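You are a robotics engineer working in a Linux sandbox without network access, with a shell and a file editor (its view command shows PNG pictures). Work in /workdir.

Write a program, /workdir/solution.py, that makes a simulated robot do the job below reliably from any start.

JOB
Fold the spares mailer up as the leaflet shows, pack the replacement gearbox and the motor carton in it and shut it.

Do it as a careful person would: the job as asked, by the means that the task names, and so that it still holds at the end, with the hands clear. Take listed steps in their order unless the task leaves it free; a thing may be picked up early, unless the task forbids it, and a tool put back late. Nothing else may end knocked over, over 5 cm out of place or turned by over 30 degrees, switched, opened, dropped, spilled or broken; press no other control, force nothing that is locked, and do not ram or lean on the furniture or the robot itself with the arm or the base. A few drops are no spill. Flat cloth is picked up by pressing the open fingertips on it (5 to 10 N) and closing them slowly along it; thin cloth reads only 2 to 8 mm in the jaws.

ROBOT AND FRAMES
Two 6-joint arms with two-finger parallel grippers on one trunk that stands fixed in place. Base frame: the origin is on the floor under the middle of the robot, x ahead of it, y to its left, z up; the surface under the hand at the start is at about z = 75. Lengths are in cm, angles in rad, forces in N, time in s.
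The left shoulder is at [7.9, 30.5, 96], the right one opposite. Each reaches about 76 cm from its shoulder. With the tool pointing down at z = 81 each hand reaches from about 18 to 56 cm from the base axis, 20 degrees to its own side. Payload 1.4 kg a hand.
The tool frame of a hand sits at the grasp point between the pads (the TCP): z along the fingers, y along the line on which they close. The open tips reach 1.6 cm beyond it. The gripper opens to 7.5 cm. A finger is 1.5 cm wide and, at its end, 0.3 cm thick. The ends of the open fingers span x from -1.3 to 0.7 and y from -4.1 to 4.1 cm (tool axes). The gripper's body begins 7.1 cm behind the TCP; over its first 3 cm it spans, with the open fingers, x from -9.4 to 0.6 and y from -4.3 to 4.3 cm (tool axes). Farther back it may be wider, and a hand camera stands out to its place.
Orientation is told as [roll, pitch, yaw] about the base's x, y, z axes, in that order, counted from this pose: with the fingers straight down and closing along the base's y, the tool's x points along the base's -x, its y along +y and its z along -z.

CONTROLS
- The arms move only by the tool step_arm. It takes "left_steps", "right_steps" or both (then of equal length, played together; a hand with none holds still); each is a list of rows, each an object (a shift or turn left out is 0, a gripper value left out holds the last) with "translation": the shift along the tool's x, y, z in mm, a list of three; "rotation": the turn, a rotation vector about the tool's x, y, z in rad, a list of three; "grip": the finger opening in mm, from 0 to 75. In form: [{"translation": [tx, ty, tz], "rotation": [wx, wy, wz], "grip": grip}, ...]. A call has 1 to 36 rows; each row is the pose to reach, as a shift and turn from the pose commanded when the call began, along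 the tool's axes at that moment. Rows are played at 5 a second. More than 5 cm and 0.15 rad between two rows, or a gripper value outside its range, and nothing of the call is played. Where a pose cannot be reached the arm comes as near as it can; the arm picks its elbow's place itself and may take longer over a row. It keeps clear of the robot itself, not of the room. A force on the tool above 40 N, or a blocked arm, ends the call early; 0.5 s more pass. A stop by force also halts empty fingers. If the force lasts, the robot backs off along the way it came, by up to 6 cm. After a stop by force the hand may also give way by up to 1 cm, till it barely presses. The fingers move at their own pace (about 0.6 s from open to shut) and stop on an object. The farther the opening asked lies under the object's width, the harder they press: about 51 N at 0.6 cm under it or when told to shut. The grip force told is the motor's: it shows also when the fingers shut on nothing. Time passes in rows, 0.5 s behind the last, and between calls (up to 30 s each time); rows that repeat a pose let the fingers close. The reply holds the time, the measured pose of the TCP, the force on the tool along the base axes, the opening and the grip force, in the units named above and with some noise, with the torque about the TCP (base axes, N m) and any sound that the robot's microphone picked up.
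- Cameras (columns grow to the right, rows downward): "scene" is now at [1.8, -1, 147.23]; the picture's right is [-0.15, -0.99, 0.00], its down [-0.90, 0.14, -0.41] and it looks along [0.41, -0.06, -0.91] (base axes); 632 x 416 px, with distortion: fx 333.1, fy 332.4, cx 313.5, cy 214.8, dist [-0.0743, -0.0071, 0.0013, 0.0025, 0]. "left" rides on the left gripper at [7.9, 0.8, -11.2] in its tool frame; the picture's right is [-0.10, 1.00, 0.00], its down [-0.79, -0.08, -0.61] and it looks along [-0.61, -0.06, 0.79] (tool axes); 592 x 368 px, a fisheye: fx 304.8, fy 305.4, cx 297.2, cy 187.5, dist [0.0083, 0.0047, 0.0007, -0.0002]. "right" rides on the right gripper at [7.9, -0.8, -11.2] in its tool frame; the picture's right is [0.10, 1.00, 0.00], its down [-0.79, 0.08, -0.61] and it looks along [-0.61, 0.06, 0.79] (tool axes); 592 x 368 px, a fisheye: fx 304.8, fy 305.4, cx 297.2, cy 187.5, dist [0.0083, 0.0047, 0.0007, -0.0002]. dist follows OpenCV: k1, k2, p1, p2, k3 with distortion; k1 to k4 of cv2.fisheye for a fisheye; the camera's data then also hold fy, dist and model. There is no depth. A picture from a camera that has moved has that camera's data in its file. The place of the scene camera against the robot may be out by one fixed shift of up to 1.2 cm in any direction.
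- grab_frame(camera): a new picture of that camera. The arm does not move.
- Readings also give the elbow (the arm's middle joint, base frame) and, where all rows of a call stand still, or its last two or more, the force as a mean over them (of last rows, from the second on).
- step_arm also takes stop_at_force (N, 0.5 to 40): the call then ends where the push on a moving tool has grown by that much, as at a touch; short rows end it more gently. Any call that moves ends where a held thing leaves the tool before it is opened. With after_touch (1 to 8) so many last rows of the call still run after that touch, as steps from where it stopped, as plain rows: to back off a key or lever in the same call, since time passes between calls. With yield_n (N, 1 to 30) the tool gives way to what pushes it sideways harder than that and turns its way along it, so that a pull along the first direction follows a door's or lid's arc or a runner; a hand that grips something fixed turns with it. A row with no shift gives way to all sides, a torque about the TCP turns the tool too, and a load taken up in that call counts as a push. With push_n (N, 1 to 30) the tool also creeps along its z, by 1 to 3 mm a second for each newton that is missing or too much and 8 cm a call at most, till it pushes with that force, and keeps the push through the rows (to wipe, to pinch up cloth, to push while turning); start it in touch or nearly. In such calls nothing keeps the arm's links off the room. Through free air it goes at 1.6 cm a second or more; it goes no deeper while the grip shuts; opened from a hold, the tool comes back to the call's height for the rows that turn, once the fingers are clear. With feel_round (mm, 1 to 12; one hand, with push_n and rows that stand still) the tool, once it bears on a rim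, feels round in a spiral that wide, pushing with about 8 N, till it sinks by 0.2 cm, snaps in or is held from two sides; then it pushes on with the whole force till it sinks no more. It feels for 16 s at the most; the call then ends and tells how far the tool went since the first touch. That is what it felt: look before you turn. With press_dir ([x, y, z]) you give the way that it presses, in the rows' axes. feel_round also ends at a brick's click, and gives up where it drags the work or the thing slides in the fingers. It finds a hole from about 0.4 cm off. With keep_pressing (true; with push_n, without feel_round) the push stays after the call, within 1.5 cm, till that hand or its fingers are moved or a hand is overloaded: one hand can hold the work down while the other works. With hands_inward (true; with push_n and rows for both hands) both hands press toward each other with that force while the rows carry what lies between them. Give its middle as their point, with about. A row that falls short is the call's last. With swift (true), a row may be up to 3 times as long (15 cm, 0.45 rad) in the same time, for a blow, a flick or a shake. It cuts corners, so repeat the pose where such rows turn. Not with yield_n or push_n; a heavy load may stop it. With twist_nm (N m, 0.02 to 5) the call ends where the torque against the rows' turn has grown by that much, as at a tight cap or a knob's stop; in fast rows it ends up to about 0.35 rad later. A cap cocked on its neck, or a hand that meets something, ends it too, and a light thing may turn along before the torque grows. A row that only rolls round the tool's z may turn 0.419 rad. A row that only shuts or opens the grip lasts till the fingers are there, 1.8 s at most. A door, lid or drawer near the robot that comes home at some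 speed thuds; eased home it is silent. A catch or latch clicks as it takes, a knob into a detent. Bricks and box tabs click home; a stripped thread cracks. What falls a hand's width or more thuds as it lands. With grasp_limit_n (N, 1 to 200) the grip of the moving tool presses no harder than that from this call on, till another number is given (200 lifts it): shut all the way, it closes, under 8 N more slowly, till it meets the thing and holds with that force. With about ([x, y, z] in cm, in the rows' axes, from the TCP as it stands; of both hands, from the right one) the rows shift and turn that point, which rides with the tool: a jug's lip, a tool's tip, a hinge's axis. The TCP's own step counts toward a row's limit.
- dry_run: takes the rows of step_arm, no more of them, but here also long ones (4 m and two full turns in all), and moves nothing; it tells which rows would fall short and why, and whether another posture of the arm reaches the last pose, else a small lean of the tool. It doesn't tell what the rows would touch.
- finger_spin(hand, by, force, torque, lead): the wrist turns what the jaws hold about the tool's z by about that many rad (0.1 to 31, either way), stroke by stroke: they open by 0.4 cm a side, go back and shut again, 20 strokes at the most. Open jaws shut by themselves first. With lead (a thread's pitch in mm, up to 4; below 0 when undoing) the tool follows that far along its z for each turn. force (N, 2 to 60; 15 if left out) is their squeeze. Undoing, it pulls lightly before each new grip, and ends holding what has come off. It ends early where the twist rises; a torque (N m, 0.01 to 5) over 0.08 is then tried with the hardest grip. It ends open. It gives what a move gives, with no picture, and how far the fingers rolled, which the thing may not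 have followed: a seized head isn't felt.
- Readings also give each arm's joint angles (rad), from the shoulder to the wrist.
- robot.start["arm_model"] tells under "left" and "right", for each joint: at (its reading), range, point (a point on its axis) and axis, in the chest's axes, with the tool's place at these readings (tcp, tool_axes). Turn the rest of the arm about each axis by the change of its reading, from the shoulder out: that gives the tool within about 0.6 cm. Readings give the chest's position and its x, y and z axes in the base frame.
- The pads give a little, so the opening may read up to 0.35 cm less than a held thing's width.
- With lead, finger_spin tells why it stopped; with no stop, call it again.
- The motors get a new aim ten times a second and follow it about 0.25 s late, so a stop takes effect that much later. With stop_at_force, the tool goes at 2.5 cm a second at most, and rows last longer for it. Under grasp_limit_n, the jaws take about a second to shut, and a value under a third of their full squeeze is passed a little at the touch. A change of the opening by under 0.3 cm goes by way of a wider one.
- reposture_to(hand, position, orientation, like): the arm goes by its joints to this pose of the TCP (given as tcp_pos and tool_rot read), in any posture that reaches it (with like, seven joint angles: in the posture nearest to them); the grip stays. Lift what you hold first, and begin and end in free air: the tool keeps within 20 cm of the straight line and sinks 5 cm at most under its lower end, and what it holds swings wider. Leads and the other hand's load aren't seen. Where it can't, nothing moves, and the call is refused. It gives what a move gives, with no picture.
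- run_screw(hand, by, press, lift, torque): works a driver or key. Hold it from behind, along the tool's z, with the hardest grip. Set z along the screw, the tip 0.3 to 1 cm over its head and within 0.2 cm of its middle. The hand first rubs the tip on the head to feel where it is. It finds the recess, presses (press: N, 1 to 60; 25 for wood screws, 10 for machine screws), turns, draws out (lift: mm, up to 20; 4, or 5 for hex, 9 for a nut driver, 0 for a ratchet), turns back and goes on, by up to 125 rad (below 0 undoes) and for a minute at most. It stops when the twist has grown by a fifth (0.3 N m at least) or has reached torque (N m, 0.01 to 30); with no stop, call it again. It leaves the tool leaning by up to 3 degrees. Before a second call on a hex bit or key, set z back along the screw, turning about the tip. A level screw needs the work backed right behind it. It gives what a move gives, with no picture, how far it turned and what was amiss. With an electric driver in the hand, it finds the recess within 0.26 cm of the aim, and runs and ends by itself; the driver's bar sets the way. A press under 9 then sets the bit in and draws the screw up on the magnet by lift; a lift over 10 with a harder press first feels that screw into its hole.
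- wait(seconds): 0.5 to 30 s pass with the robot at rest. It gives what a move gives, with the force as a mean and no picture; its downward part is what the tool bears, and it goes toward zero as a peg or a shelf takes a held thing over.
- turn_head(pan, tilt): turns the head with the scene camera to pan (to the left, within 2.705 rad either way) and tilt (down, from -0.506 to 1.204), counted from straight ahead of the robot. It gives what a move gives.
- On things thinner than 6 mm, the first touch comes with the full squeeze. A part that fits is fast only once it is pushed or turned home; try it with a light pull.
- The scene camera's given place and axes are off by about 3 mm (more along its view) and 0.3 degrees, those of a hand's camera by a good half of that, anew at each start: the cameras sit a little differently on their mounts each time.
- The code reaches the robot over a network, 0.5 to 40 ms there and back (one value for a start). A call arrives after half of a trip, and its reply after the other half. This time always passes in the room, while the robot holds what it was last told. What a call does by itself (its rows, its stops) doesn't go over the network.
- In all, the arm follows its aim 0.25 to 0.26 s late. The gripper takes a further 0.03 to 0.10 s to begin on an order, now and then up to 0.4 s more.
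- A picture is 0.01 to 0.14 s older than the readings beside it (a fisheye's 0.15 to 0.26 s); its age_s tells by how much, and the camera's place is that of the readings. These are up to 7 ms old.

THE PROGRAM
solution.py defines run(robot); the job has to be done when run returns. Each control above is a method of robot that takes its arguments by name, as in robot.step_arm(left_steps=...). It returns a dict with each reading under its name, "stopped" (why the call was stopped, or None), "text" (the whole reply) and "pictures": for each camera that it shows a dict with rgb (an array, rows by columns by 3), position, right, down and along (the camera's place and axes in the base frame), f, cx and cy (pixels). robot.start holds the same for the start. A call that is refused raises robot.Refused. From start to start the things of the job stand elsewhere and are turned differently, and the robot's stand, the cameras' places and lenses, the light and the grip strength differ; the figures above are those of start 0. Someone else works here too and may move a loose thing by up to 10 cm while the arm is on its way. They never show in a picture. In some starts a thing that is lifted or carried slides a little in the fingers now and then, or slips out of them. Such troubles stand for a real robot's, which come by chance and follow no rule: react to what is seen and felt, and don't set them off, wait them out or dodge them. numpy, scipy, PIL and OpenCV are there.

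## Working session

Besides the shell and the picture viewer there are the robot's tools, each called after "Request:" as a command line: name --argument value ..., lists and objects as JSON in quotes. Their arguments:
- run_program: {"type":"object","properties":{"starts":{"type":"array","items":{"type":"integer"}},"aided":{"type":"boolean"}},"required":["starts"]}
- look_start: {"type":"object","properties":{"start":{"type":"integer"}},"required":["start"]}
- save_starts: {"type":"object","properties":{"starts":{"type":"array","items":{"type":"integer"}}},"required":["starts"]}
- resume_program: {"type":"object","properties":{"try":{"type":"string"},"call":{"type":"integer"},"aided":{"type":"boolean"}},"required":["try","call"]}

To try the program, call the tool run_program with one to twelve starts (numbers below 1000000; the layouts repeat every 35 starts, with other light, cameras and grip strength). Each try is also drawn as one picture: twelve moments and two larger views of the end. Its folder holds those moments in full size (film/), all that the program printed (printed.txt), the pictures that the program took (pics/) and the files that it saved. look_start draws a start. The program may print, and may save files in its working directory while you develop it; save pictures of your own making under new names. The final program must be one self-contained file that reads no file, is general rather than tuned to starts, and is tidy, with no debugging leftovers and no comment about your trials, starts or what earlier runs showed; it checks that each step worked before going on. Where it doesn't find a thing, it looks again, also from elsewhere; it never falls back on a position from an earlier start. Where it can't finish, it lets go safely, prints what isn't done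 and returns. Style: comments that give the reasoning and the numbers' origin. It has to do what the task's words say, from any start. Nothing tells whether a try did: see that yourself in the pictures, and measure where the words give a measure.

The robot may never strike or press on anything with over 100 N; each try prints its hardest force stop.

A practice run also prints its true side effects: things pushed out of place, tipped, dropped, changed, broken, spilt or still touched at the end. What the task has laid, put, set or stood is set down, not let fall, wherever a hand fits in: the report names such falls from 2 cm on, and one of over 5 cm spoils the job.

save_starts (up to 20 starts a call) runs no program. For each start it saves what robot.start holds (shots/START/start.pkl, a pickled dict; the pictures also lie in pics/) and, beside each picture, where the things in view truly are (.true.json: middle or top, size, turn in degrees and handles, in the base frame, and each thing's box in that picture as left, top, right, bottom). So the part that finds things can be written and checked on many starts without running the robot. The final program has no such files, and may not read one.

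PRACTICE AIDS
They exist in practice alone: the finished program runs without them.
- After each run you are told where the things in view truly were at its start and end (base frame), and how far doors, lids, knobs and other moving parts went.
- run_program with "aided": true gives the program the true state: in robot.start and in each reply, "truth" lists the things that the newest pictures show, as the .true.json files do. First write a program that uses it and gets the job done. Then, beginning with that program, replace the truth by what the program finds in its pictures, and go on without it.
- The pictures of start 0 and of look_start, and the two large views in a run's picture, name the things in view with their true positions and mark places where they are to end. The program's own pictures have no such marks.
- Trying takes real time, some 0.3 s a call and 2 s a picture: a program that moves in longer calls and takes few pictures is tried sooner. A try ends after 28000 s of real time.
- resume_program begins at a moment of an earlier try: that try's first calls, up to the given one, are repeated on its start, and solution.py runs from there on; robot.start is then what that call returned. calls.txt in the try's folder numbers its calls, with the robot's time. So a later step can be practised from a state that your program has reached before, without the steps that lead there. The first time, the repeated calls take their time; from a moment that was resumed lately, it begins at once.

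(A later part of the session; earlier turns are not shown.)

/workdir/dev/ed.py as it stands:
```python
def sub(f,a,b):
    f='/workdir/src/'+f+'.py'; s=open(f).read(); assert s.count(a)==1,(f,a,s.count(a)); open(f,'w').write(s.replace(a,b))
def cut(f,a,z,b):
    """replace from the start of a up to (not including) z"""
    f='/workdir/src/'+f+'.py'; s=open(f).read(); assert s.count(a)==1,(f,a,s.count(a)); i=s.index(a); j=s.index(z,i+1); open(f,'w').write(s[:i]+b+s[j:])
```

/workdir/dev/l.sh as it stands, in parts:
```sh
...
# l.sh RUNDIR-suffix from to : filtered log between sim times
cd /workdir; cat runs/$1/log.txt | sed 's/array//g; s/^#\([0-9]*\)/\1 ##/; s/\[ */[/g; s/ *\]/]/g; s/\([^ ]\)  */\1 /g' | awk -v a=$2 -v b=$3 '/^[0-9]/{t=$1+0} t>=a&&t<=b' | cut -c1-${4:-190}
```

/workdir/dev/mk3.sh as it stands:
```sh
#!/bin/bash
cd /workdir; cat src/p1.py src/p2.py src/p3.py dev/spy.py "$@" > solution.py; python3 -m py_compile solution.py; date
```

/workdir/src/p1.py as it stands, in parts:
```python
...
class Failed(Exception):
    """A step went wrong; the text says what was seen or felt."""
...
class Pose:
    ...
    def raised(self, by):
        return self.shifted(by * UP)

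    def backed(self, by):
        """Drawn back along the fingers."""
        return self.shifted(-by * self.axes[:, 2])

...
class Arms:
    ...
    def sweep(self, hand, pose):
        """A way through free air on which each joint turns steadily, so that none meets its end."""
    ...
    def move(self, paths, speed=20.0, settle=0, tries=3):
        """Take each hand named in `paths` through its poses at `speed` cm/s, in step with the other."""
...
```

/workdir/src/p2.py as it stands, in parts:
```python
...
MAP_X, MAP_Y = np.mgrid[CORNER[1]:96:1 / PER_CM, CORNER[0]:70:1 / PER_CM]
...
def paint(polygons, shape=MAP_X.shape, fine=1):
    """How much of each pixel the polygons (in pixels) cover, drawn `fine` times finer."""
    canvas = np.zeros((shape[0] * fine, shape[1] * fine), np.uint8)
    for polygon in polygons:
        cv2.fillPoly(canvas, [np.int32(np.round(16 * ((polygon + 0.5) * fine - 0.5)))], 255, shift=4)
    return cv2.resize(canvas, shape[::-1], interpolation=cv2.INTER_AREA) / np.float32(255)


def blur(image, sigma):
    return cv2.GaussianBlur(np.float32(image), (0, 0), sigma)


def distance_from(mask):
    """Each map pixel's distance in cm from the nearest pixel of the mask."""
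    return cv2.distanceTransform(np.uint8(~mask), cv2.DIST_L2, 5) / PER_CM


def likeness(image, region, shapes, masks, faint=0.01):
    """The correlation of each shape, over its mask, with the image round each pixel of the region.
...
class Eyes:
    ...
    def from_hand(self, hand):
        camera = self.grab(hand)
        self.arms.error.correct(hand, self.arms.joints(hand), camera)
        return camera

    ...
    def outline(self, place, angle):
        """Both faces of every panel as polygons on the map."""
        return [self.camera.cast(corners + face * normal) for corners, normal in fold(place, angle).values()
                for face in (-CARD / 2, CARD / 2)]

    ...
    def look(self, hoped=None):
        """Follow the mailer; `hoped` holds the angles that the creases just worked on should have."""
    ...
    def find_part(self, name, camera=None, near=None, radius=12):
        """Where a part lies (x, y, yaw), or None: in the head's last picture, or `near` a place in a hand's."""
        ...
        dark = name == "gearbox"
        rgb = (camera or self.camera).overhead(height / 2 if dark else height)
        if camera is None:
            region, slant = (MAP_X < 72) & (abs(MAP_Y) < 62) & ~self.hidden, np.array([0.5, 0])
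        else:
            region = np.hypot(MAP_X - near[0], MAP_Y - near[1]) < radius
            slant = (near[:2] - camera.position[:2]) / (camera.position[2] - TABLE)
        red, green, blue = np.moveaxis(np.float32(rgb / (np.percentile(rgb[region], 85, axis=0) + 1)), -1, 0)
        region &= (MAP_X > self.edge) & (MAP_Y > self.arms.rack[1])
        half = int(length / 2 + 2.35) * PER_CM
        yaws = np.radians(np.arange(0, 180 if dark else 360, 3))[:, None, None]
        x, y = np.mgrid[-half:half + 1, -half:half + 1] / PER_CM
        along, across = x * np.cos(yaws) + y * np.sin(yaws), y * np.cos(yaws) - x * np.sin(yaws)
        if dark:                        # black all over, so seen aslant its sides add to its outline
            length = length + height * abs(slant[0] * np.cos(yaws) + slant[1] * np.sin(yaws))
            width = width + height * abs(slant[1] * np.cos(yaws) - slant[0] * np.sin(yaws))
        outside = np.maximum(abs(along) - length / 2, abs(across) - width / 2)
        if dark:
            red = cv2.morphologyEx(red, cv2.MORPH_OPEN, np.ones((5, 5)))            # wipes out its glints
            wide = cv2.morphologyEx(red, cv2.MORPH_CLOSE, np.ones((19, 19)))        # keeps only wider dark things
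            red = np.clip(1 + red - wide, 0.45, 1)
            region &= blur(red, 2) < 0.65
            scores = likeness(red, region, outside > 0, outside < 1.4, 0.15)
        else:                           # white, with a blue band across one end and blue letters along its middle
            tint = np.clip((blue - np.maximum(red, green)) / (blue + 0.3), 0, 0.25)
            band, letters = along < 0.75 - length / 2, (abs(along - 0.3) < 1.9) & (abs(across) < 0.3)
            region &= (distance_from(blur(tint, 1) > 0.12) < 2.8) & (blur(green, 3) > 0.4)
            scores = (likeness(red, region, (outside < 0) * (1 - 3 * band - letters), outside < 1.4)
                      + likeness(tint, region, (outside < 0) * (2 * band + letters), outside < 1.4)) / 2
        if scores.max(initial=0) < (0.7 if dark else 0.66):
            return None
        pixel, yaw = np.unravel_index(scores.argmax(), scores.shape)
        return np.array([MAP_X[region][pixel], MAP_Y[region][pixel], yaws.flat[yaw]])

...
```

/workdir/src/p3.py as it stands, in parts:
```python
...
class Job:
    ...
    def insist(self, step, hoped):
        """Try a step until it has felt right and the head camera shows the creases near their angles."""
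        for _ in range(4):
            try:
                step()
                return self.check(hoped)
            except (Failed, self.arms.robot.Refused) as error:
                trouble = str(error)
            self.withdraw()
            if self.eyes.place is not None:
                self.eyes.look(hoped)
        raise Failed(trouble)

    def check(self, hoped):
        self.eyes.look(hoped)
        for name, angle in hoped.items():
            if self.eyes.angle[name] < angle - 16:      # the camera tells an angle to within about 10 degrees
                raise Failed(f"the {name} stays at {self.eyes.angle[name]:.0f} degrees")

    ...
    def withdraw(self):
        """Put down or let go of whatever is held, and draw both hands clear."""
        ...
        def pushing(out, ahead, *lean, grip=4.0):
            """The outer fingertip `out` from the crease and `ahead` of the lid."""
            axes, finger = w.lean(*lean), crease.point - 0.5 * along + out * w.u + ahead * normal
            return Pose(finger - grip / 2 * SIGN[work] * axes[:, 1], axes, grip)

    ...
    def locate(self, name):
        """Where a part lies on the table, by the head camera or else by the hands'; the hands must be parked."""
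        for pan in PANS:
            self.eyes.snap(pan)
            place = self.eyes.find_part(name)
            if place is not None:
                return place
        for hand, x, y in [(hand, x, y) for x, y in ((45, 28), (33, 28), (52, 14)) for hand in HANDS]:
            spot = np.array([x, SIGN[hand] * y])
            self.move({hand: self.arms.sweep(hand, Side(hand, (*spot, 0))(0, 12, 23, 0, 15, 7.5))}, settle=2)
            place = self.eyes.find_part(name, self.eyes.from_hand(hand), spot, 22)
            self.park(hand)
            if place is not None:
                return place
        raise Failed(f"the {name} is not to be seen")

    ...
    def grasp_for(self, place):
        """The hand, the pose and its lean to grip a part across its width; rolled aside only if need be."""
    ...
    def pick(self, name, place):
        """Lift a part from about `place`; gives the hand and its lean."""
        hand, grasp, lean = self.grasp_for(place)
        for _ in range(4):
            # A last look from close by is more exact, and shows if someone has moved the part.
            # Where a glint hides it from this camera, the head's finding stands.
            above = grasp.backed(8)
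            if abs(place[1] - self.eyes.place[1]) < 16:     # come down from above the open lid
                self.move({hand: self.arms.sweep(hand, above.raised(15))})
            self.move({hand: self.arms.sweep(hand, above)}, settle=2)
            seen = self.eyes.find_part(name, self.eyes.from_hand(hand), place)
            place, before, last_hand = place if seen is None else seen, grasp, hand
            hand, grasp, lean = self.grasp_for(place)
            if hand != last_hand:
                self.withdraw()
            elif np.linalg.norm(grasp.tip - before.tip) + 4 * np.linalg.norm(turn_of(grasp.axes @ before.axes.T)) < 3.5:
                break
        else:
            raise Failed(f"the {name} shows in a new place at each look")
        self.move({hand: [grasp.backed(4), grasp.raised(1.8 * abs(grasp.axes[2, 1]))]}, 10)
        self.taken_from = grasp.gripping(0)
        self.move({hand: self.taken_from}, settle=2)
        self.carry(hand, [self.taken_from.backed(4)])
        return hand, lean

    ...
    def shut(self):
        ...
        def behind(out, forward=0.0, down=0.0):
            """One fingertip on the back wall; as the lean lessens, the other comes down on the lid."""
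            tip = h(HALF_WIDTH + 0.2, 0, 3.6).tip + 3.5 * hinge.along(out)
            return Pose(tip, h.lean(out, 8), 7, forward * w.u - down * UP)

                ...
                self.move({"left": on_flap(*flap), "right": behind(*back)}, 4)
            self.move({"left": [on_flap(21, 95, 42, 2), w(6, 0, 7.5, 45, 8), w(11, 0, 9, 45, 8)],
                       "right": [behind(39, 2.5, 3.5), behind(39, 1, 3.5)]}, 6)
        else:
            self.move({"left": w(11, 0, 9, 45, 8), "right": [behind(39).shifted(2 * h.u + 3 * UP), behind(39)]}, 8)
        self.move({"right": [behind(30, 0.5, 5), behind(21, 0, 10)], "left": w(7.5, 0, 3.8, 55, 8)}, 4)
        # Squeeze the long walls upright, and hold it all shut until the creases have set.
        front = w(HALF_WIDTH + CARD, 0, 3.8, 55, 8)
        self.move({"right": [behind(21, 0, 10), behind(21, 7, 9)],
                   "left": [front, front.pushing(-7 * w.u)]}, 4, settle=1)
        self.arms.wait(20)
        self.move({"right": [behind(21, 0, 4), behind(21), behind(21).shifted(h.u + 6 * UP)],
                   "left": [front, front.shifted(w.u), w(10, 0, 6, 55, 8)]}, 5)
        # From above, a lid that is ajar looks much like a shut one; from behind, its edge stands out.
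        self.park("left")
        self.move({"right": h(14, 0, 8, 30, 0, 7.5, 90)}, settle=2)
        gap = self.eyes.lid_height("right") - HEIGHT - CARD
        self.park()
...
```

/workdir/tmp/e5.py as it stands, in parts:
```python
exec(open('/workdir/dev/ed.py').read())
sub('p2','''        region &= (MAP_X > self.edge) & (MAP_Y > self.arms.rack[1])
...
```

View /workdir/tmp/m.png

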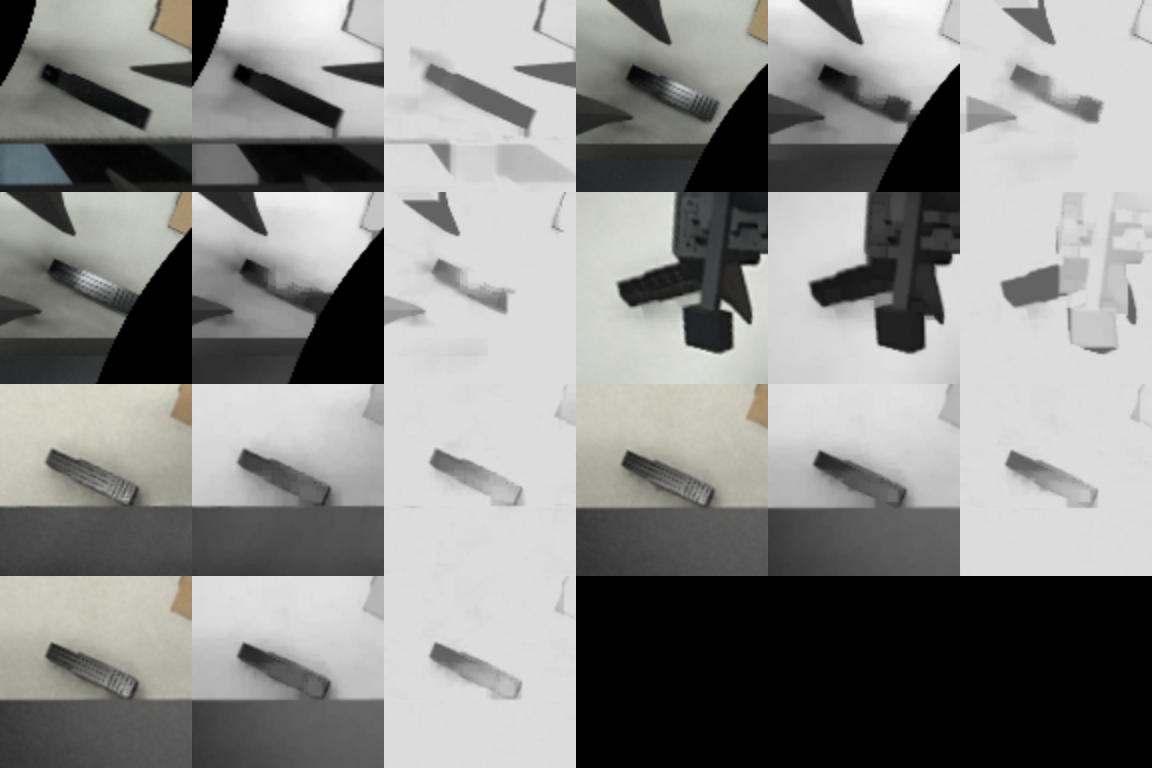

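```bash
cd /workdir && cat > tmp/e6.py <<'EOF'
exec(open('/workdir/dev/ed.py').read())
sub('p2','''            red = cv2.morphologyEx(red, cv2.MORPH_OPEN, np.ones((5, 5)))            # wipes out its glints
            wide = cv2.morphologyEx(red, cv2.MORPH_CLOSE, np.ones((19, 19)))        # keeps only wider dark things
            red = np.clip(1 + red - wide, 0.45, 1)
            region &= blur(red, 2) < 0.65
''','''            matt = cv2.morphologyEx(red, cv2.MORPH_OPEN, np.ones((5, 5)))           # without the glints on its ribs
            wide = cv2.morphologyEx(matt, cv2.MORPH_CLOSE, np.ones((19, 19)))       # only the wider dark things
            red = np.clip(1 + matt - wide - 2 * blur(red - matt, 1.2), 0.45, 1)
            region &= (blur(red, 2) < 0.65) & (distance_from(paint(self.outline(self.place, self.angle)) > 0) > 1)
''')
EOF
python3 tmp/e6.py; python3 tmp/t_false.py | tail -n +2 | grep -A2 gearbox
```

```text
gearbox 80 true [(0.59, 's18'), (0.65, '54.7'), (0.65, '54.7'), (0.66, '54.33'), (0.66, '54.33'), (0.68, '55.18'), (0.68, '55.18'), (0.68, 's7')] median (0.75, 's34') 
 hidden [(0.0, 's19'), (0.0, 's20'), (0.0, 's29'), (0.0, 's33'), (0.0, 's4'), (0.0, 's5'), (0.0, 's9'), (0.52, 's31'), (0.54, 's8'), (0.67, 's27'), (0.67, 's32'), (0.7, 's2'), (0.72, 's21')] 
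 false [(0.5, '55.10', [58, -43]), (0.5, '55.10', [58, -43]), (0.5, '55.50', [39, 60]), (0.51, 's10', [58, -43]), (0.51, 's22', [52, -38]), (0.51, '54.10', [58, -43]), (0.52, 's4', [57, -38]), (0.52, 's31', [51, -38])]Traceback (most recent call last):
  File "/workdir/tmp/t_false.py", line 41, in <module>
    if n==name: r=E.find_part(n,handcam(f,mean),p+[2,1,0]); o.append((round(float(E.score),2),run[6:].replace('_start','.'),r is not None and round(float(np.hypot(*(r-p)[:2])),1)))
                  ~~~~~~~~~~~^^^^^^^^^^^^^^^^^^^^^^^^^^^^^
  File "<string>", line 457, in find_part
  File "<string>", line 335, in outline
AttributeError: 'Eyes' object has no attribute 'camera'
```

```bash
cd /workdir && cat > tmp/e7.py <<'EOF'
exec(open('/workdir/dev/ed.py').read())
sub('p2','''            red = np.clip(1 + matt - wide - 2 * blur(red - matt, 1.2), 0.45, 1)
            region &= (blur(red, 2) < 0.65) & (distance_from(paint(self.outline(self.place, self.angle)) > 0) > 1)
            scores = likeness(red, region''','''            shade = np.clip(1 + matt - wide - 2 * blur(red - matt, 1.2), 0.45, 1)
            region &= (blur(shade, 2) < 0.65) & (blur(red - blue, 3) < 0.05)        # dark, and not brown
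            scores = likeness(shade, region''')
sub('p2','(MAP_Y > self.arms.rack[1])','(MAP_Y > self.arms.rack[1] + 3)')
sub('p2','(0.7 if dark else 0.66)','(0.56 if dark else 0.66)')
EOF
python3 tmp/e7.py; python3 tmp/t_false.py | tail -n +2 | grep -A2 gearbox
```

```text
gearbox 80 true [(0.59, 's18'), (0.65, '54.7'), (0.65, '54.7'), (0.66, '54.33'), (0.66, '54.33'), (0.68, '55.18'), (0.68, '55.18'), (0.68, 's7')] median (0.75, 's34') 
 hidden [(0.0, 's19'), (0.0, 's20'), (0.0, 's29'), (0.0, 's33'), (0.0, 's4'), (0.0, 's5'), (0.0, 's9'), (0.52, 's31'), (0.54, 's8'), (0.67, 's27'), (0.67, 's32'), (0.7, 's2'), (0.72, 's21')] 
 false [(0.47, '55.41', [61, 57]), (0.48, 's11', [61, 59]), (0.48, '55.43', [31, 61]), (0.48, '55.43', [31, 61]), (0.48, '55.43', [31, 61]), (0.49, '55.50', [40, 60]), (0.49, '55.50', [40, 60]), (0.5, '55.50', [39, 60])]
--
hand gearbox 43 [(0.0, '55.37', False), (0.0, '55.37', False), (0.0, '55.37', False), (0.0, '55.37', False), (0.42, '55.50', 5.0), (0.42, '55.50', 5.5), (0.43, '55.50', 3.7), (0.44, '55.50', 3.5), (0.74, '54.12', 0.2), (0.74, '54.23', 1.2), (0.74, '54.26', 0.4), (0.74, '54.33', 0.4), (0.74, '55.12', 0.2), (0.74, '55.23', 0.9)]
hand motor carton 49 [(0.71, '54.12', 0.3), (0.73, '54.12', 0.3), (0.73, '54.12', 0.3), (0.73, '54.12', 0.3), (0.73, '54.12', 0.3), (0.74, '54.12', 0.2), (0.74, '54.12', 0.2), (0.74, '54.12', 0.2), (0.74, '54.12', 0.3), (0.74, '55.12', 0.2), (0.75, '54.12', 0.2), (0.75, '54.12', 0.2), (0.75, '54.12', 0.2), (0.75, '54.12', 0.2)]
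```

```bash
cd /workdir && cat > tmp/e8.py <<'EOF'
exec(open('/workdir/dev/ed.py').read())
sub('p2','(0.56 if dark else 0.66):','(0.57 if dark else 0.66):      # midway between the parts\' scores and all else')
cut('p3','''            # Where a glint hides it''','''            hand, grasp, lean = self.grasp_for(place)
            if hand''','''            above, before, last_hand = grasp.backed(8), grasp, hand
            if abs(place[1] - self.eyes.place[1]) < 16:     # come down from above the open lid
                self.move({hand: self.arms.sweep(hand, above.raised(15))})
            for view in (above, above.raised(7)):
                self.move({hand: self.arms.sweep(hand, view)}, settle=2)
                seen = self.eyes.find_part(name, self.eyes.from_hand(hand), place)
                if seen is not None:
                    break
            else:
                raise Failed(f"the hand's camera doesn't see the {name}")
            place = seen
''')
cut('p3','''        for _ in range(4):
            try:
                step()''','    def check(self','''        trouble = None
        for _ in range(5):
            try:
                if trouble:
                    self.withdraw()
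                    if self.eyes.place is not None:
                        self.eyes.look(hoped)
                step()
                return self.check(hoped)
            except (Failed, self.arms.robot.Refused) as error:
                trouble = str(error)
        self.withdraw()
        raise Failed(trouble)

''')
sub('p3','((45, 28), (33, 28), (52, 14))','((48, 36), (33, 32), (52, 14))')
EOF
python3 tmp/e8.py; grep -n "shut" runs/055_start46/log.txt | cut -c1-200; tail -3 runs/055_start46/log.txt; for s in 10 12 18 23 36 40 41 43 44 46; do grep "^#.* \(shut\|end\)" runs/055_start$s/log.txt | sed 's/lfe.*lw/lw/; s/rfe.*rw/rw/' | cut -c1-120; done
```

```text
308:#525 call 300 shut M[41.2, 1.8, 75.1] -179.0 t0 F=85 B=79 LID=40 T=58 lfe=89 lbe=90 lw=95 lo=90 lt=77 li=102 rfe=89 rbe=90 rw=95 ro=90 rt=78 ri=101
309:526 shut+16: L[13.9  0.1 14. ]F[0 1 0]w0.00 R[12.  -0.  11.7]F[0 0 0]w6.96 | 
310:527 shut+19: L[ 3.4  0.  17.5]F[1 0 0]w0.00 R[ 6.4 -0.1  7. ]F[-1  0  0]w6.96 | 
311:529 shut+20: L[ 4.7  0.2 12.1]F[ 0  0 -1]w0.00 R[3.6 0.  7. ]F[-2  0 -1]w6.96 | M[41.2, 2.6, 75.1] -179.0 t0 LID=52 T=63
312:531 shut+26: L[4.6 0.2 9.9]F[-3  0 -3]w0.00 R[3.6 0.  7. ]F[-3  0  0]w6.97 | LID=57 T=83
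313:532 shut+26: L[3.7 0.3 9.3]F[-4  0 -3]w0.00 R[3.5 0.  7. ]F[-4  0  0]w6.97 | T=98
314:533 shut+26: L[2.7 0.3 9.4]F[-5 -1 -3]w0.00 R[3.5 0.  7. ]F[-5 -1  0]w6.97 | LID=52 T=111
315:534 shut+26: L[2.8 0.2 8. ]F[-4 -1 -2]w0.00 R[ 2.9 -0.1  6.8]F[-4  0 -1]w6.96 | LID=61 T=119
316:535 shut+26: L[3.5 0.3 6.3]F[-3  0 -1]w0.00 R[1.9 0.  6.3]F[-2  0 -2]w6.96 | M[41.2, 3.1, 75.1] -178.0 t0 LID=77
317:537 shut+27: L[11.   0.2  8.6]F[1 0 1]w0.00 R[ 1.9 -0.   5.8]F[ 0  0 -3]w6.97 | LID=85 T=86
318:540 shut+31: R[2.2 0.1 4.7]F[  0   0 -11]w6.98 L[ 7.7 -0.1  3.9]F[-1  0 -1]w0.00 | LID=104 T=74
319:543 shut+34: R[1.3 0.2 4.9]F[-6  0 -9]w7.07 L[ 4.9 -0.   4.2]F[-9 -1 -1]w0.00 | M[41.2, 2.3, 75.1] -176.0 t0 F=91 B=83 LID=100 T=79
320:567 shut+37: R[ 2.5  0.2 10.3]F[1 0 2]w6.96 L[10.1  0.3  5.7]F[2 1 1]w0.00 | 
321:569 shut+40>park: L[34.5 12.1 26.9]F[0 0 1]w0.00 | 
322:573 shut+41: R[13.9  0.   7.8]F[1 0 2]w7.46 | 
325:576 shut+43>park: L[34.5 12.1 26.9]F[0 0 1]w0.00 R[37.3 13.5 26.9]F[0 1 1]w0.00 | 
576 shut+43>park: L[34.5 12.1 26.9]F[0 0 1]w0.00 R[37.3 13.5 26.9]F[0 1 1]w0.00 | 
576 look call 318 pic 62 cost 2 at [42.  2.] 183 err [ 0.8 -0.4] 0.4 F:91 B:84 LID:92(99) T:88(80)
#576 end M[41.2, 2.4, 75.1] -177.0 t0 F=91 B=84 LID=99 T=80 lfe=89 lbe=89 lw=94 lo=90 lt=77 li=102 rfe=89 rbe=89 rw=95 ro=90 rt=78 ri=101
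#529 call 296 shut M[41.6, 1.0, 75.1] -179.0 t0 F=85 B=79 LID=38 T=58 lw=98 lo=90 lt=78 li=101 rw=92 ro=90 rt=78 ri=99
#582 end M[41.4, 1.4, 75.1] 180.0 t0 F=91 B=90 LID=94 T=86 lw=98 lo=90 lt=78 li=101 rw=92 ro=90 rt=78 ri=101
#532 call 311 shut M[41.3, 0.9, 75.1] -178.0 t0 F=85 B=79 LID=39 T=59 lw=92 lo=90 lt=78 li=101 rw=96 ro=90 rt=78 ri=99
#583 end M[41.2, 1.3, 75.1] -178.0 t0 F=91 B=89 LID=94 T=86 lw=92 lo=90 lt=78 li=101 rw=96 ro=90 rt=78 ri=101
#582 call 340 shut M[41.3, 0.9, 75.1] 180.0 t0 F=84 B=79 LID=39 T=56 lw=97 lo=90 lt=78 li=101 rw=94 ro=90 rt=78 ri=102
#634 end M[41.2, 0.7, 75.1] 180.0 t0 F=91 B=90 LID=93 T=86 lw=96 lo=90 lt=78 li=101 rw=94 ro=90 rt=78 ri=102
#582 call 373 shut M[40.6, -0.6, 75.1] -177.0 t0 F=87 B=80 LID=37 T=70 lw=88 lo=90 lt=79 li=100 rw=94 ro=90 rt=80 ri=99
#633 end M[40.6, -0.1, 75.1] -175.0 t0 F=91 B=89 LID=94 T=86 lw=89 lo=90 lt=79 li=100 rw=94 ro=90 rt=80 ri=99
#560 call 313 shut M[41.4, 1.3, 75.1] -178.0 t0 F=85 B=91 LID=32 T=58 lw=100 lo=90 lt=81 li=98 rw=99 ro=90 rt=81 ri=98
#612 end M[41.3, 1.9, 75.1] -177.0 t0 F=89 B=91 LID=92 T=88 lw=100 lo=90 lt=81 li=98 rw=99 ro=90 rt=81 ri=98
#572 call 329 shut M[41.1, 2.2, 75.1] 180.0 t0 F=85 B=79 LID=39 T=56 lw=97 lo=90 lt=79 li=100 rw=95 ro=90 rt=78 ri=101
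#624 end M[41.1, 2.3, 75.1] 178.0 t0 F=91 B=89 LID=94 T=86 lw=96 lo=90 lt=79 li=100 rw=95 ro=90 rt=78 ri=101
#561 call 321 shut M[41.5, 0.7, 75.1] -179.0 t0 F=85 B=84 LID=39 T=56 lw=96 lo=90 lt=80 li=99 rw=97 ro=90 rt=80 ri=100
#613 end M[41.4, 1.1, 75.1] -179.0 t0 F=91 B=89 LID=94 T=86 lw=96 lo=90 lt=80 li=99 rw=96 ro=90 rt=80 ri=100
#562 call 334 shut M[41.5, 1.0, 75.1] -179.0 t0 F=85 B=80 LID=38 T=60 lw=90 lo=90 lt=79 li=100 rw=98 ro=90 rt=78 ri=101
#614 end M[41.4, 1.3, 75.1] -180.0 t0 F=91 B=89 LID=94 T=86 lw=90 lo=90 lt=79 li=100 rw=98 ro=90 rt=78 ri=101
#561 call 319 shut M[41.4, 0.3, 75.1] -177.0 t0 F=85 B=83 LID=40 T=57 lw=97 lo=90 lt=80 li=100 rw=100 ro=90 rt=79 ri=100
#613 end M[41.4, 1.0, 75.1] -172.0 t0 F=91 B=89 LID=94 T=86 lw=97 lo=90 lt=80 li=99 rw=100 ro=90 rt=79 ri=100
#525 call 300 shut M[41.2, 1.8, 75.1] -179.0 t0 F=85 B=79 LID=40 T=58 lw=95 lo=90 lt=77 li=102 rw=95 ro=90 rt=78 ri=101
#576 end M[41.2, 2.4, 75.1] -177.0 t0 F=91 B=84 LID=99 T=80 lw=94 lo=90 lt=77 li=102 rw=95 ro=90 rt=78 ri=101
```

```bash
cd /workdir && for s in 10 12 18 36 40 44; do grep "shut+3[147]" runs/055_start$s/log.txt | sed 's/  */ /g' | cut -c1-170; done
```

```text
545 shut+31: R[2.3 0.3 4.6]F[ -1 0 -11]w6.97 L[ 7.6 -0.2 4. ]F[-2 0 -1]w0.00 | LID=104 T=74
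548 shut+34: R[1. 0.3 4.8]F[-5 0 -8]w6.97 L[5.1 0. 4.2]F[-10 -1 -2]w0.00 | M[41.4, 1.4, 75.1] 180.0 t0 F=91 LID=94 T=86
571 shut+37: R[ 2.3 0.3 10.5]F[1 0 2]w6.97 L[9.9 0.3 5.7]F[2 0 1]w0.00 | 
547 shut+31: R[2.1 0.2 4.7]F[ 0 0 -10]w6.98 L[ 7.6 -0.2 4. ]F[-1 0 0]w0.00 | LID=104 T=74
550 shut+34: R[0.9 0.2 4.8]F[-5 0 -8]w6.98 L[5. 0. 4.2]F[-9 -1 -2]w0.00 | M[41.2, 1.3, 75.1] -178.0 t0 F=91 B=89 LID=94 T=86
574 shut+37: R[ 2.4 0.3 10.4]F[1 0 2]w6.98 L[10. 0.2 5.5]F[2 0 1]w0.00 | 
598 shut+31: R[2.3 0.2 4.7]F[ -1 0 -11]w6.96 L[ 7.5 -0. 3.9]F[-1 -1 0]w0.00 | LID=104 T=74
600 shut+34: R[1.3 0.3 4.9]F[-6 0 -8]w6.96 L[4.9 0. 4.1]F[-8 0 -1]w0.00 | M[41.2, 0.7, 75.1] 180.0 t0 F=91 B=90 LID=93 T=86
624 shut+37: R[ 2.6 0.3 10.5]F[1 0 1]w6.96 L[9.9 0.2 5.6]F[3 1 1]w0.00 | 
576 shut+31: R[ 2.4 -0.1 5. ]F[ -1 0 -12]w6.97 L[ 7.6 -0.2 3.9]F[-1 0 0]w0.00 | LID=92 T=88
578 shut+34: R[1.2 0. 5. ]F[-6 0 -9]w6.99 L[5. 0.1 4.1]F[-9 -1 -1]w0.00 | F=89
602 shut+37: R[ 2.4 0.4 10.4]F[1 0 1]w6.96 L[10. 0.1 5.8]F[2 1 1]w0.00 | 
588 shut+31: R[2.2 0.2 4.7]F[ -1 0 -11]w6.98 L[ 7.5 -0. 4. ]F[-1 0 0]w0.00 | LID=103 T=75
591 shut+34: R[1. 0.1 4.9]F[-6 0 -8]w6.98 L[5.1 0. 3.9]F[-8 0 -1]w0.00 | M[41.1, 2.4, 75.1] 178.0 t0 F=91 B=89 LID=94 T=86
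614 shut+37: R[ 2.4 0.2 10.5]F[1 0 1]w6.95 L[9.9 0.2 5.6]F[2 0 1]w0.00 | 
576 shut+31: R[2.1 0. 4.9]F[ -1 0 -11]w6.99 L[ 7.6 -0.2 3.9]F[-1 0 0]w0.00 | LID=98 T=80
579 shut+34: R[0.9 0.1 5. ]F[-5 0 -9]w6.99 L[5.2 0.2 4.1]F[-11 -1 -2]w0.00 | M[41.4, 1.1, 75.1] -172.0 t0 F=91 B=89 LID=94 T=86
603 shut+37: R[ 2.3 0.4 10.6]F[2 0 1]w6.95 L[10. 0.2 5.7]F[1 0 1]w0.00 | 
```

```bash
cd /workdir && cat > tmp/e9.py <<'EOF'
exec(open('/workdir/dev/ed.py').read())
sub('p3','''        self.move({"right": [behind(21, 0, 10), behind(21, 7, 9)],
                   "left": [front, front.pushing(-7 * w.u)]}, 4, settle=1)''','''        self.move({"right": [behind(21, 0, 7), behind(21, 10, 5), behind(21, 10, 9)],
                   "left": [front, front.pushing(-8.5 * w.u)]}, 4, settle=1)''')
EOF
python3 tmp/e9.py; dev/mk3.sh
```

```text
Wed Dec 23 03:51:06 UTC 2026
```

Request:
run_program --starts '[35,37,39,48,49,50,51,52,54,55,57,59]' --aided true

```text
start 35: the program ran to its end; ended at 597 s after 332 calls; force stops 0; side effects: none; picture: runs/056_start35/film.png
truly, at the start (base frame, cm): spares mailer middle [33.2, -15.6, 75.1], turned 154.0 degrees; replacement gearbox middle [44.2, 22.8, 76.0], turned -78.0 degrees; spares mailer inside top [33.1, -16.0, 75.3], turned 154.0 degrees; motor carton middle [33.6, -43.9, 76.0], turned -156.0 degrees; spares mailer back wall middle [29.9, -22.5, 75.1], turned to -0.0 degrees (shut 90.0, open 0.0); spares mailer lid middle [26.7, -29.2, 75.1], turned to -0.0 degrees (shut 90.0, open 0.0); spares mailer left back ear middle [39.5, -26.8, 75.1], turned to 0.0 degrees (shut 90.0, open 0.0); spares mailer left lid wing middle [35.6, -33.4, 75.1], turned to 0.0 degrees (shut 90.0, open 0.0); spares mailer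 right back ear middle [20.5, -17.8, 75.1], turned to 0.0 degrees (shut 90.0, open 0.0); spares mailer tuck flap middle [23.7, -35.5, 75.1], turned to -0.0 degrees (shut 90.0, open 0.0); spares mailer right lid wing middle [17.9, -24.9, 75.1], turned to 0.0 degrees (shut 90.0, open 0.0); spares mailer left outer wall middle [43.9, -20.7, 75.1], turned to -0.0 degrees (shut 90.0, open 0.0); spares mailer right outer wall middle [22.6, -10.5, 75.1], turned to -0.0 degrees (shut 90.0, open 0.0); spares mailer left wall top middle [46.8, -22.1, 75.1], turned to -0.0 degrees (shut 90.0, open 0.0); spares mailer front wall middle [36.5, -8.8, 75.1], turned to 0.0 degrees (shut 90.0, open 0.0); spares mailer left inner wall middle [49.7, -23.5, 75.1], turned to -0.0 degrees (shut 90.0, open 0.0)
truly, at the end (base frame, cm): spares mailer middle [41.6, 1.5, 75.1], turned -178.0 degrees; replacement gearbox middle [42.1, -1.4, 76.3], turned -173.0 degrees; spares mailer inside top [41.6, 1.1, 75.3], turned -178.0 degrees; spares mailer front wall middle [41.4, 6.1, 78.1], turned to 90.5 degrees (shut 90.0, open 0.0); spares mailer right wall top middle [33.1, 1.2, 81.1], turned to 80.6 degrees (shut 90.0, open 0.0); spares mailer tuck flap middle [41.4, 5.8, 78.0], turned to 86.6 degrees (shut 90.0, open 0.0); spares mailer right inner wall middle [33.5, 1.2, 78.3], turned to 98.6 degrees (shut 90.0, open 0.0); spares mailer right outer wall middle [32.8, 1.2, 78.1], turned to 89.6 degrees (shut 90.0, open 0.0); spares mailer right lid wing middle [34.1, 0.9, 78.7], turned to 94.2 degrees (shut 90.0, open 0.0); spares mailer lid middle [41.6, 1.4, 80.8], turned to 92.9 degrees (shut 90.0, open 0.0); spares mailer right back ear middle [33.2, -1.5, 77.9], turned to 89.4 degrees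 (shut 90.0, open 0.0); spares mailer back wall middle [41.8, -3.1, 78.1], turned to 90.1 degrees (shut 90.0, open 0.0)
truly, parts that move: spares mailer back wall turns from 90 (shut) to 0 (open) degrees: -0 at the start, -0 to 142.9 on the way, 90.1 at the end; spares mailer lid turns from 90 (shut) to 0 (open) degrees: -0 at the start, -8.8 to 96.8 on the way, 92.9 at the end; spares mailer left back ear turns from 90 (shut) to 0 (open) degrees: 0 at the start, -14 to 148.9 on the way, 89.4 at the end; spares mailer left lid wing turns from 90 (shut) to 0 (open) degrees: 0 at the start, -0.1 to 164.2 on the way, 96.6 at the end; spares mailer right back ear turns from 90 (shut) to 0 (open) degrees: 0 at the start, -14 to 137.5 on the way, 89.4 at the end; spares mailer tuck flap turns from 90 (shut) to 0 (open) degrees: -0 at the start, -1.3 to 120 on the way, 86.6 at the end; spares mailer right lid wing turns from 90 (shut) to 0 (open) degrees: 0 at the start, 0 to 158.4 on the way, 94.2 at the end; spares mailer left outer wall turns from 90 (shut) to 0 (open) degrees: -0 at the start, -0 to 90.4 on the way, 89.6 at the end
The mailer is folded, packed and shut.

start 37: the program ran to its end; ended at 610 s after 339 calls; force stops 0; side effects: none; picture: runs/056_start37/film.png
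truly, at the start (base frame, cm): spares mailer middle [46.0, -7.8, 75.1], turned -12.0 degrees; replacement gearbox middle [43.7, 30.2, 76.0], turned -153.0 degrees; spares mailer inside top [46.1, -7.4, 75.3], turned -12.0 degrees; motor carton middle [50.8, -25.0, 76.0], turned 167.0 degrees; spares mailer left lid wing middle [39.4, 8.9, 75.1], turned to 0.0 degrees (shut 90.0, open 0.0); spares mailer left back ear middle [37.2, 1.6, 75.1], turned to 0.0 degrees (shut 90.0, open 0.0); spares mailer left inner wall middle [28.1, -4.2, 75.1], turned to -0.0 degrees (shut 90.0, open 0.0); spares mailer left wall top middle [31.2, -4.8, 75.1], turned to -0.0 degrees (shut 90.0, open 0.0); spares mailer left outer wall middle [34.4, -5.4, 75.1], turned to -0.0 degrees (shut 90.0, open 0.0); spares mailer lid middle [49.0, 6.9, 75.1], turned to -0.0 degrees (shut 90.0, open 0.0); spares mailer tuck flap middle [50.4, 13.9, 75.1], turned to -0.0 degrees (shut 90.0, open 0.0); spares mailer back wall middle [47.5, -0.3, 75.1], turned to -0.0 degrees (shut 90.0, open 0.0); spares mailer left front ear middle [34.2, -13.0, 75.1], turned to -0.0 degrees (shut 90.0, open 0.0); spares mailer right lid wing middle [58.6, 4.9, 75.1], turned to 0.0 degrees (shut 90.0, open 0.0); spares mailer right back ear middle [57.8, -2.6, 75.1], turned to 0.0 degrees (shut 90.0, open 0.0); spares mailer front wall middle [44.5, -15.2, 75.1], turned to 0.0 degrees (shut 90.0, open 0.0)
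truly, at the end (base frame, cm): spares mailer middle [40.9, 1.0, 75.1], turned 178.0 degrees; replacement gearbox middle [41.1, -2.0, 76.3], turned 0.0 degrees; spares mailer inside top [40.9, 0.6, 75.3], turned 178.0 degrees; spares mailer right wall top middle [32.4, 1.3, 81.1], turned to 77.1 degrees (shut 90.0, open 0.0); spares mailer front wall middle [41.1, 5.6, 78.1], turned to 91.2 degrees (shut 90.0, open 0.0); spares mailer tuck flap middle [41.1, 5.3, 78.0], turned to 85.8 degrees (shut 90.0, open 0.0); spares mailer back wall middle [40.8, -3.7, 78.1], turned to 89.4 degrees (shut 90.0, open 0.0); spares mailer right back ear middle [32.3, -1.3, 78.0], turned to 89.4 degrees (shut 90.0, open 0.0); spares mailer right outer wall middle [32.1, 1.4, 78.1], turned to 89.7 degrees (shut 90.0, open 0.0); spares mailer right lid wing middle [33.3, 0.9, 78.7], turned to 92.6 degrees (shut 90.0, open 0.0); spares mailer lid middle [40.9, 0.8, 80.8], turned to 93.6 degrees (shut 90.0, open 0.0)
truly, parts that move: spares mailer left lid wing turns from 90 (shut) to 0 (open) degrees: 0 at the start, 0 to 165.3 on the way, 96.6 at the end; spares mailer left back ear turns from 90 (shut) to 0 (open) degrees: 0 at the start, -11 to 158.4 on the way, 89.4 at the end; spares mailer left inner wall turns from 90 (shut) to 0 (open) degrees: -0 at the start, -0 to 109.9 on the way, 101.4 at the end; spares mailer left wall top turns from 90 (shut) to 0 (open) degrees: -0 at the start, -0 to 93 on the way, 77.7 at the end; spares mailer left outer wall turns from 90 (shut) to 0 (open) degrees: -0 at the start, -0 to 90.5 on the way, 89.7 at the end; spares mailer lid turns from 90 (shut) to 0 (open) degrees: -0 at the start, -6 to 103.9 on the way, 93.6 at the end; spares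 mailer tuck flap turns from 90 (shut) to 0 (open) degrees: -0 at the start, -0.9 to 123.7 on the way, 85.8 at the end; spares mailer back wall turns from 90 (shut) to 0 (open) degrees: -0 at the start, -0.1 to 141.5 on the way, 89.4 at the end
The mailer is folded, packed and shut.

start 39: the program ran to its end; ended at 589 s after 315 calls; force stops 0; side effects: none; picture: runs/056_start39/film.png
truly, at the start (base frame, cm): spares mailer middle [46.8, 17.5, 75.1], turned -99.0 degrees; replacement gearbox middle [51.3, 46.2, 76.0], turned -50.0 degrees; spares mailer inside top [47.2, 17.4, 75.3], turned -99.0 degrees; motor carton middle [57.0, -23.5, 76.0], turned 174.0 degrees; spares mailer left front ear middle [41.2, 29.1, 75.1], turned to -0.0 degrees (shut 90.0, open 0.0); packing box middle [3.0, 78.0, 79.0], turned 3.0 degrees; spares mailer left inner wall middle [49.8, 35.5, 75.1], turned to -0.0 degrees (shut 90.0, open 0.0); packing box lid middle [2.5, 87.0, 89.0], turned to 105.0 degrees (shut 0.0, open 120.0); spares mailer left wall top middle [49.2, 32.4, 75.1], turned to -0.0 degrees (shut 90.0, open 0.0); spares mailer left outer wall middle [48.7, 29.1, 75.1], turned to -0.0 degrees (shut 90.0, open 0.0)
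truly, at the end (base frame, cm): replacement gearbox middle [41.6, -0.3, 76.3], turned -177.0 degrees; spares mailer inside top [41.2, 2.4, 75.3], turned 179.0 degrees; spares mailer right front ear middle [32.8, 5.5, 77.9], turned to 89.4 degrees (shut 90.0, open 0.0); spares mailer right wall top middle [32.7, 2.9, 81.1], turned to 78.1 degrees (shut 90.0, open 0.0); spares mailer front wall middle [41.3, 7.4, 78.1], turned to 91.3 degrees (shut 90.0, open 0.0); spares mailer tuck flap middle [41.3, 7.1, 78.0], turned to 85.7 degrees (shut 90.0, open 0.0); spares mailer right inner wall middle [33.1, 2.9, 78.3], turned to 101.1 degrees (shut 90.0, open 0.0); spares mailer right outer wall middle [32.4, 2.9, 78.1], turned to 89.6 degrees (shut 90.0, open 0.0); spares mailer right lid wing middle [33.7, 2.5, 78.7], turned to 94.2 degrees (shut 90.0, open 0.0); spares mailer lid middle [41.2, 2.6, 80.8], turned to 93.6 degrees (shut 90.0, open 0.0); spares mailer right back ear middle [32.7, 0.3, 78.0], turned to 89.4 degrees (shut 90.0, open 0.0); spares mailer back wall middle [41.2, -1.9, 78.1], turned to 89.3 degrees (shut 90.0, open 0.0)
truly, parts that move: spares mailer left front ear turns from 90 (shut) to 0 (open) degrees: -0 at the start, -21.4 to 143.9 on the way, 89.3 at the end; spares mailer left inner wall turns from 90 (shut) to 0 (open) degrees: -0 at the start, -0 to 110 on the way, 101.7 at the end; packing box lid turns from 0 (shut) to 120 (open) degrees: 105 at the start, 105 to 105 on the way, 105 at the end; spares mailer left wall top turns from 90 (shut) to 0 (open) degrees: -0 at the start, -0 to 83.4 on the way, 77.4 at the end; spares mailer left outer wall turns from 90 (shut) to 0 (open) degrees: -0 at the start, -0 to 90.4 on the way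, 89.7 at the end; spares mailer front wall turns from 90 (shut) to 0 (open) degrees: 0 at the start, 0 to 145.9 on the way, 91.3 at the end; spares mailer right front ear turns from 90 (shut) to 0 (open) degrees: -0 at the start, -21.4 to 152.4 on the way, 89.4 at the end; spares mailer left back ear turns from 90 (shut) to 0 (open) degrees: 0 at the start, -14.7 to 153.6 on the way, 89.5 at the end
The mailer is folded, packed and shut.

start 48: the program ran to its end; ended at 597 s after 344 calls; force stops 0; side effects: none; picture: runs/056_start48/film.png
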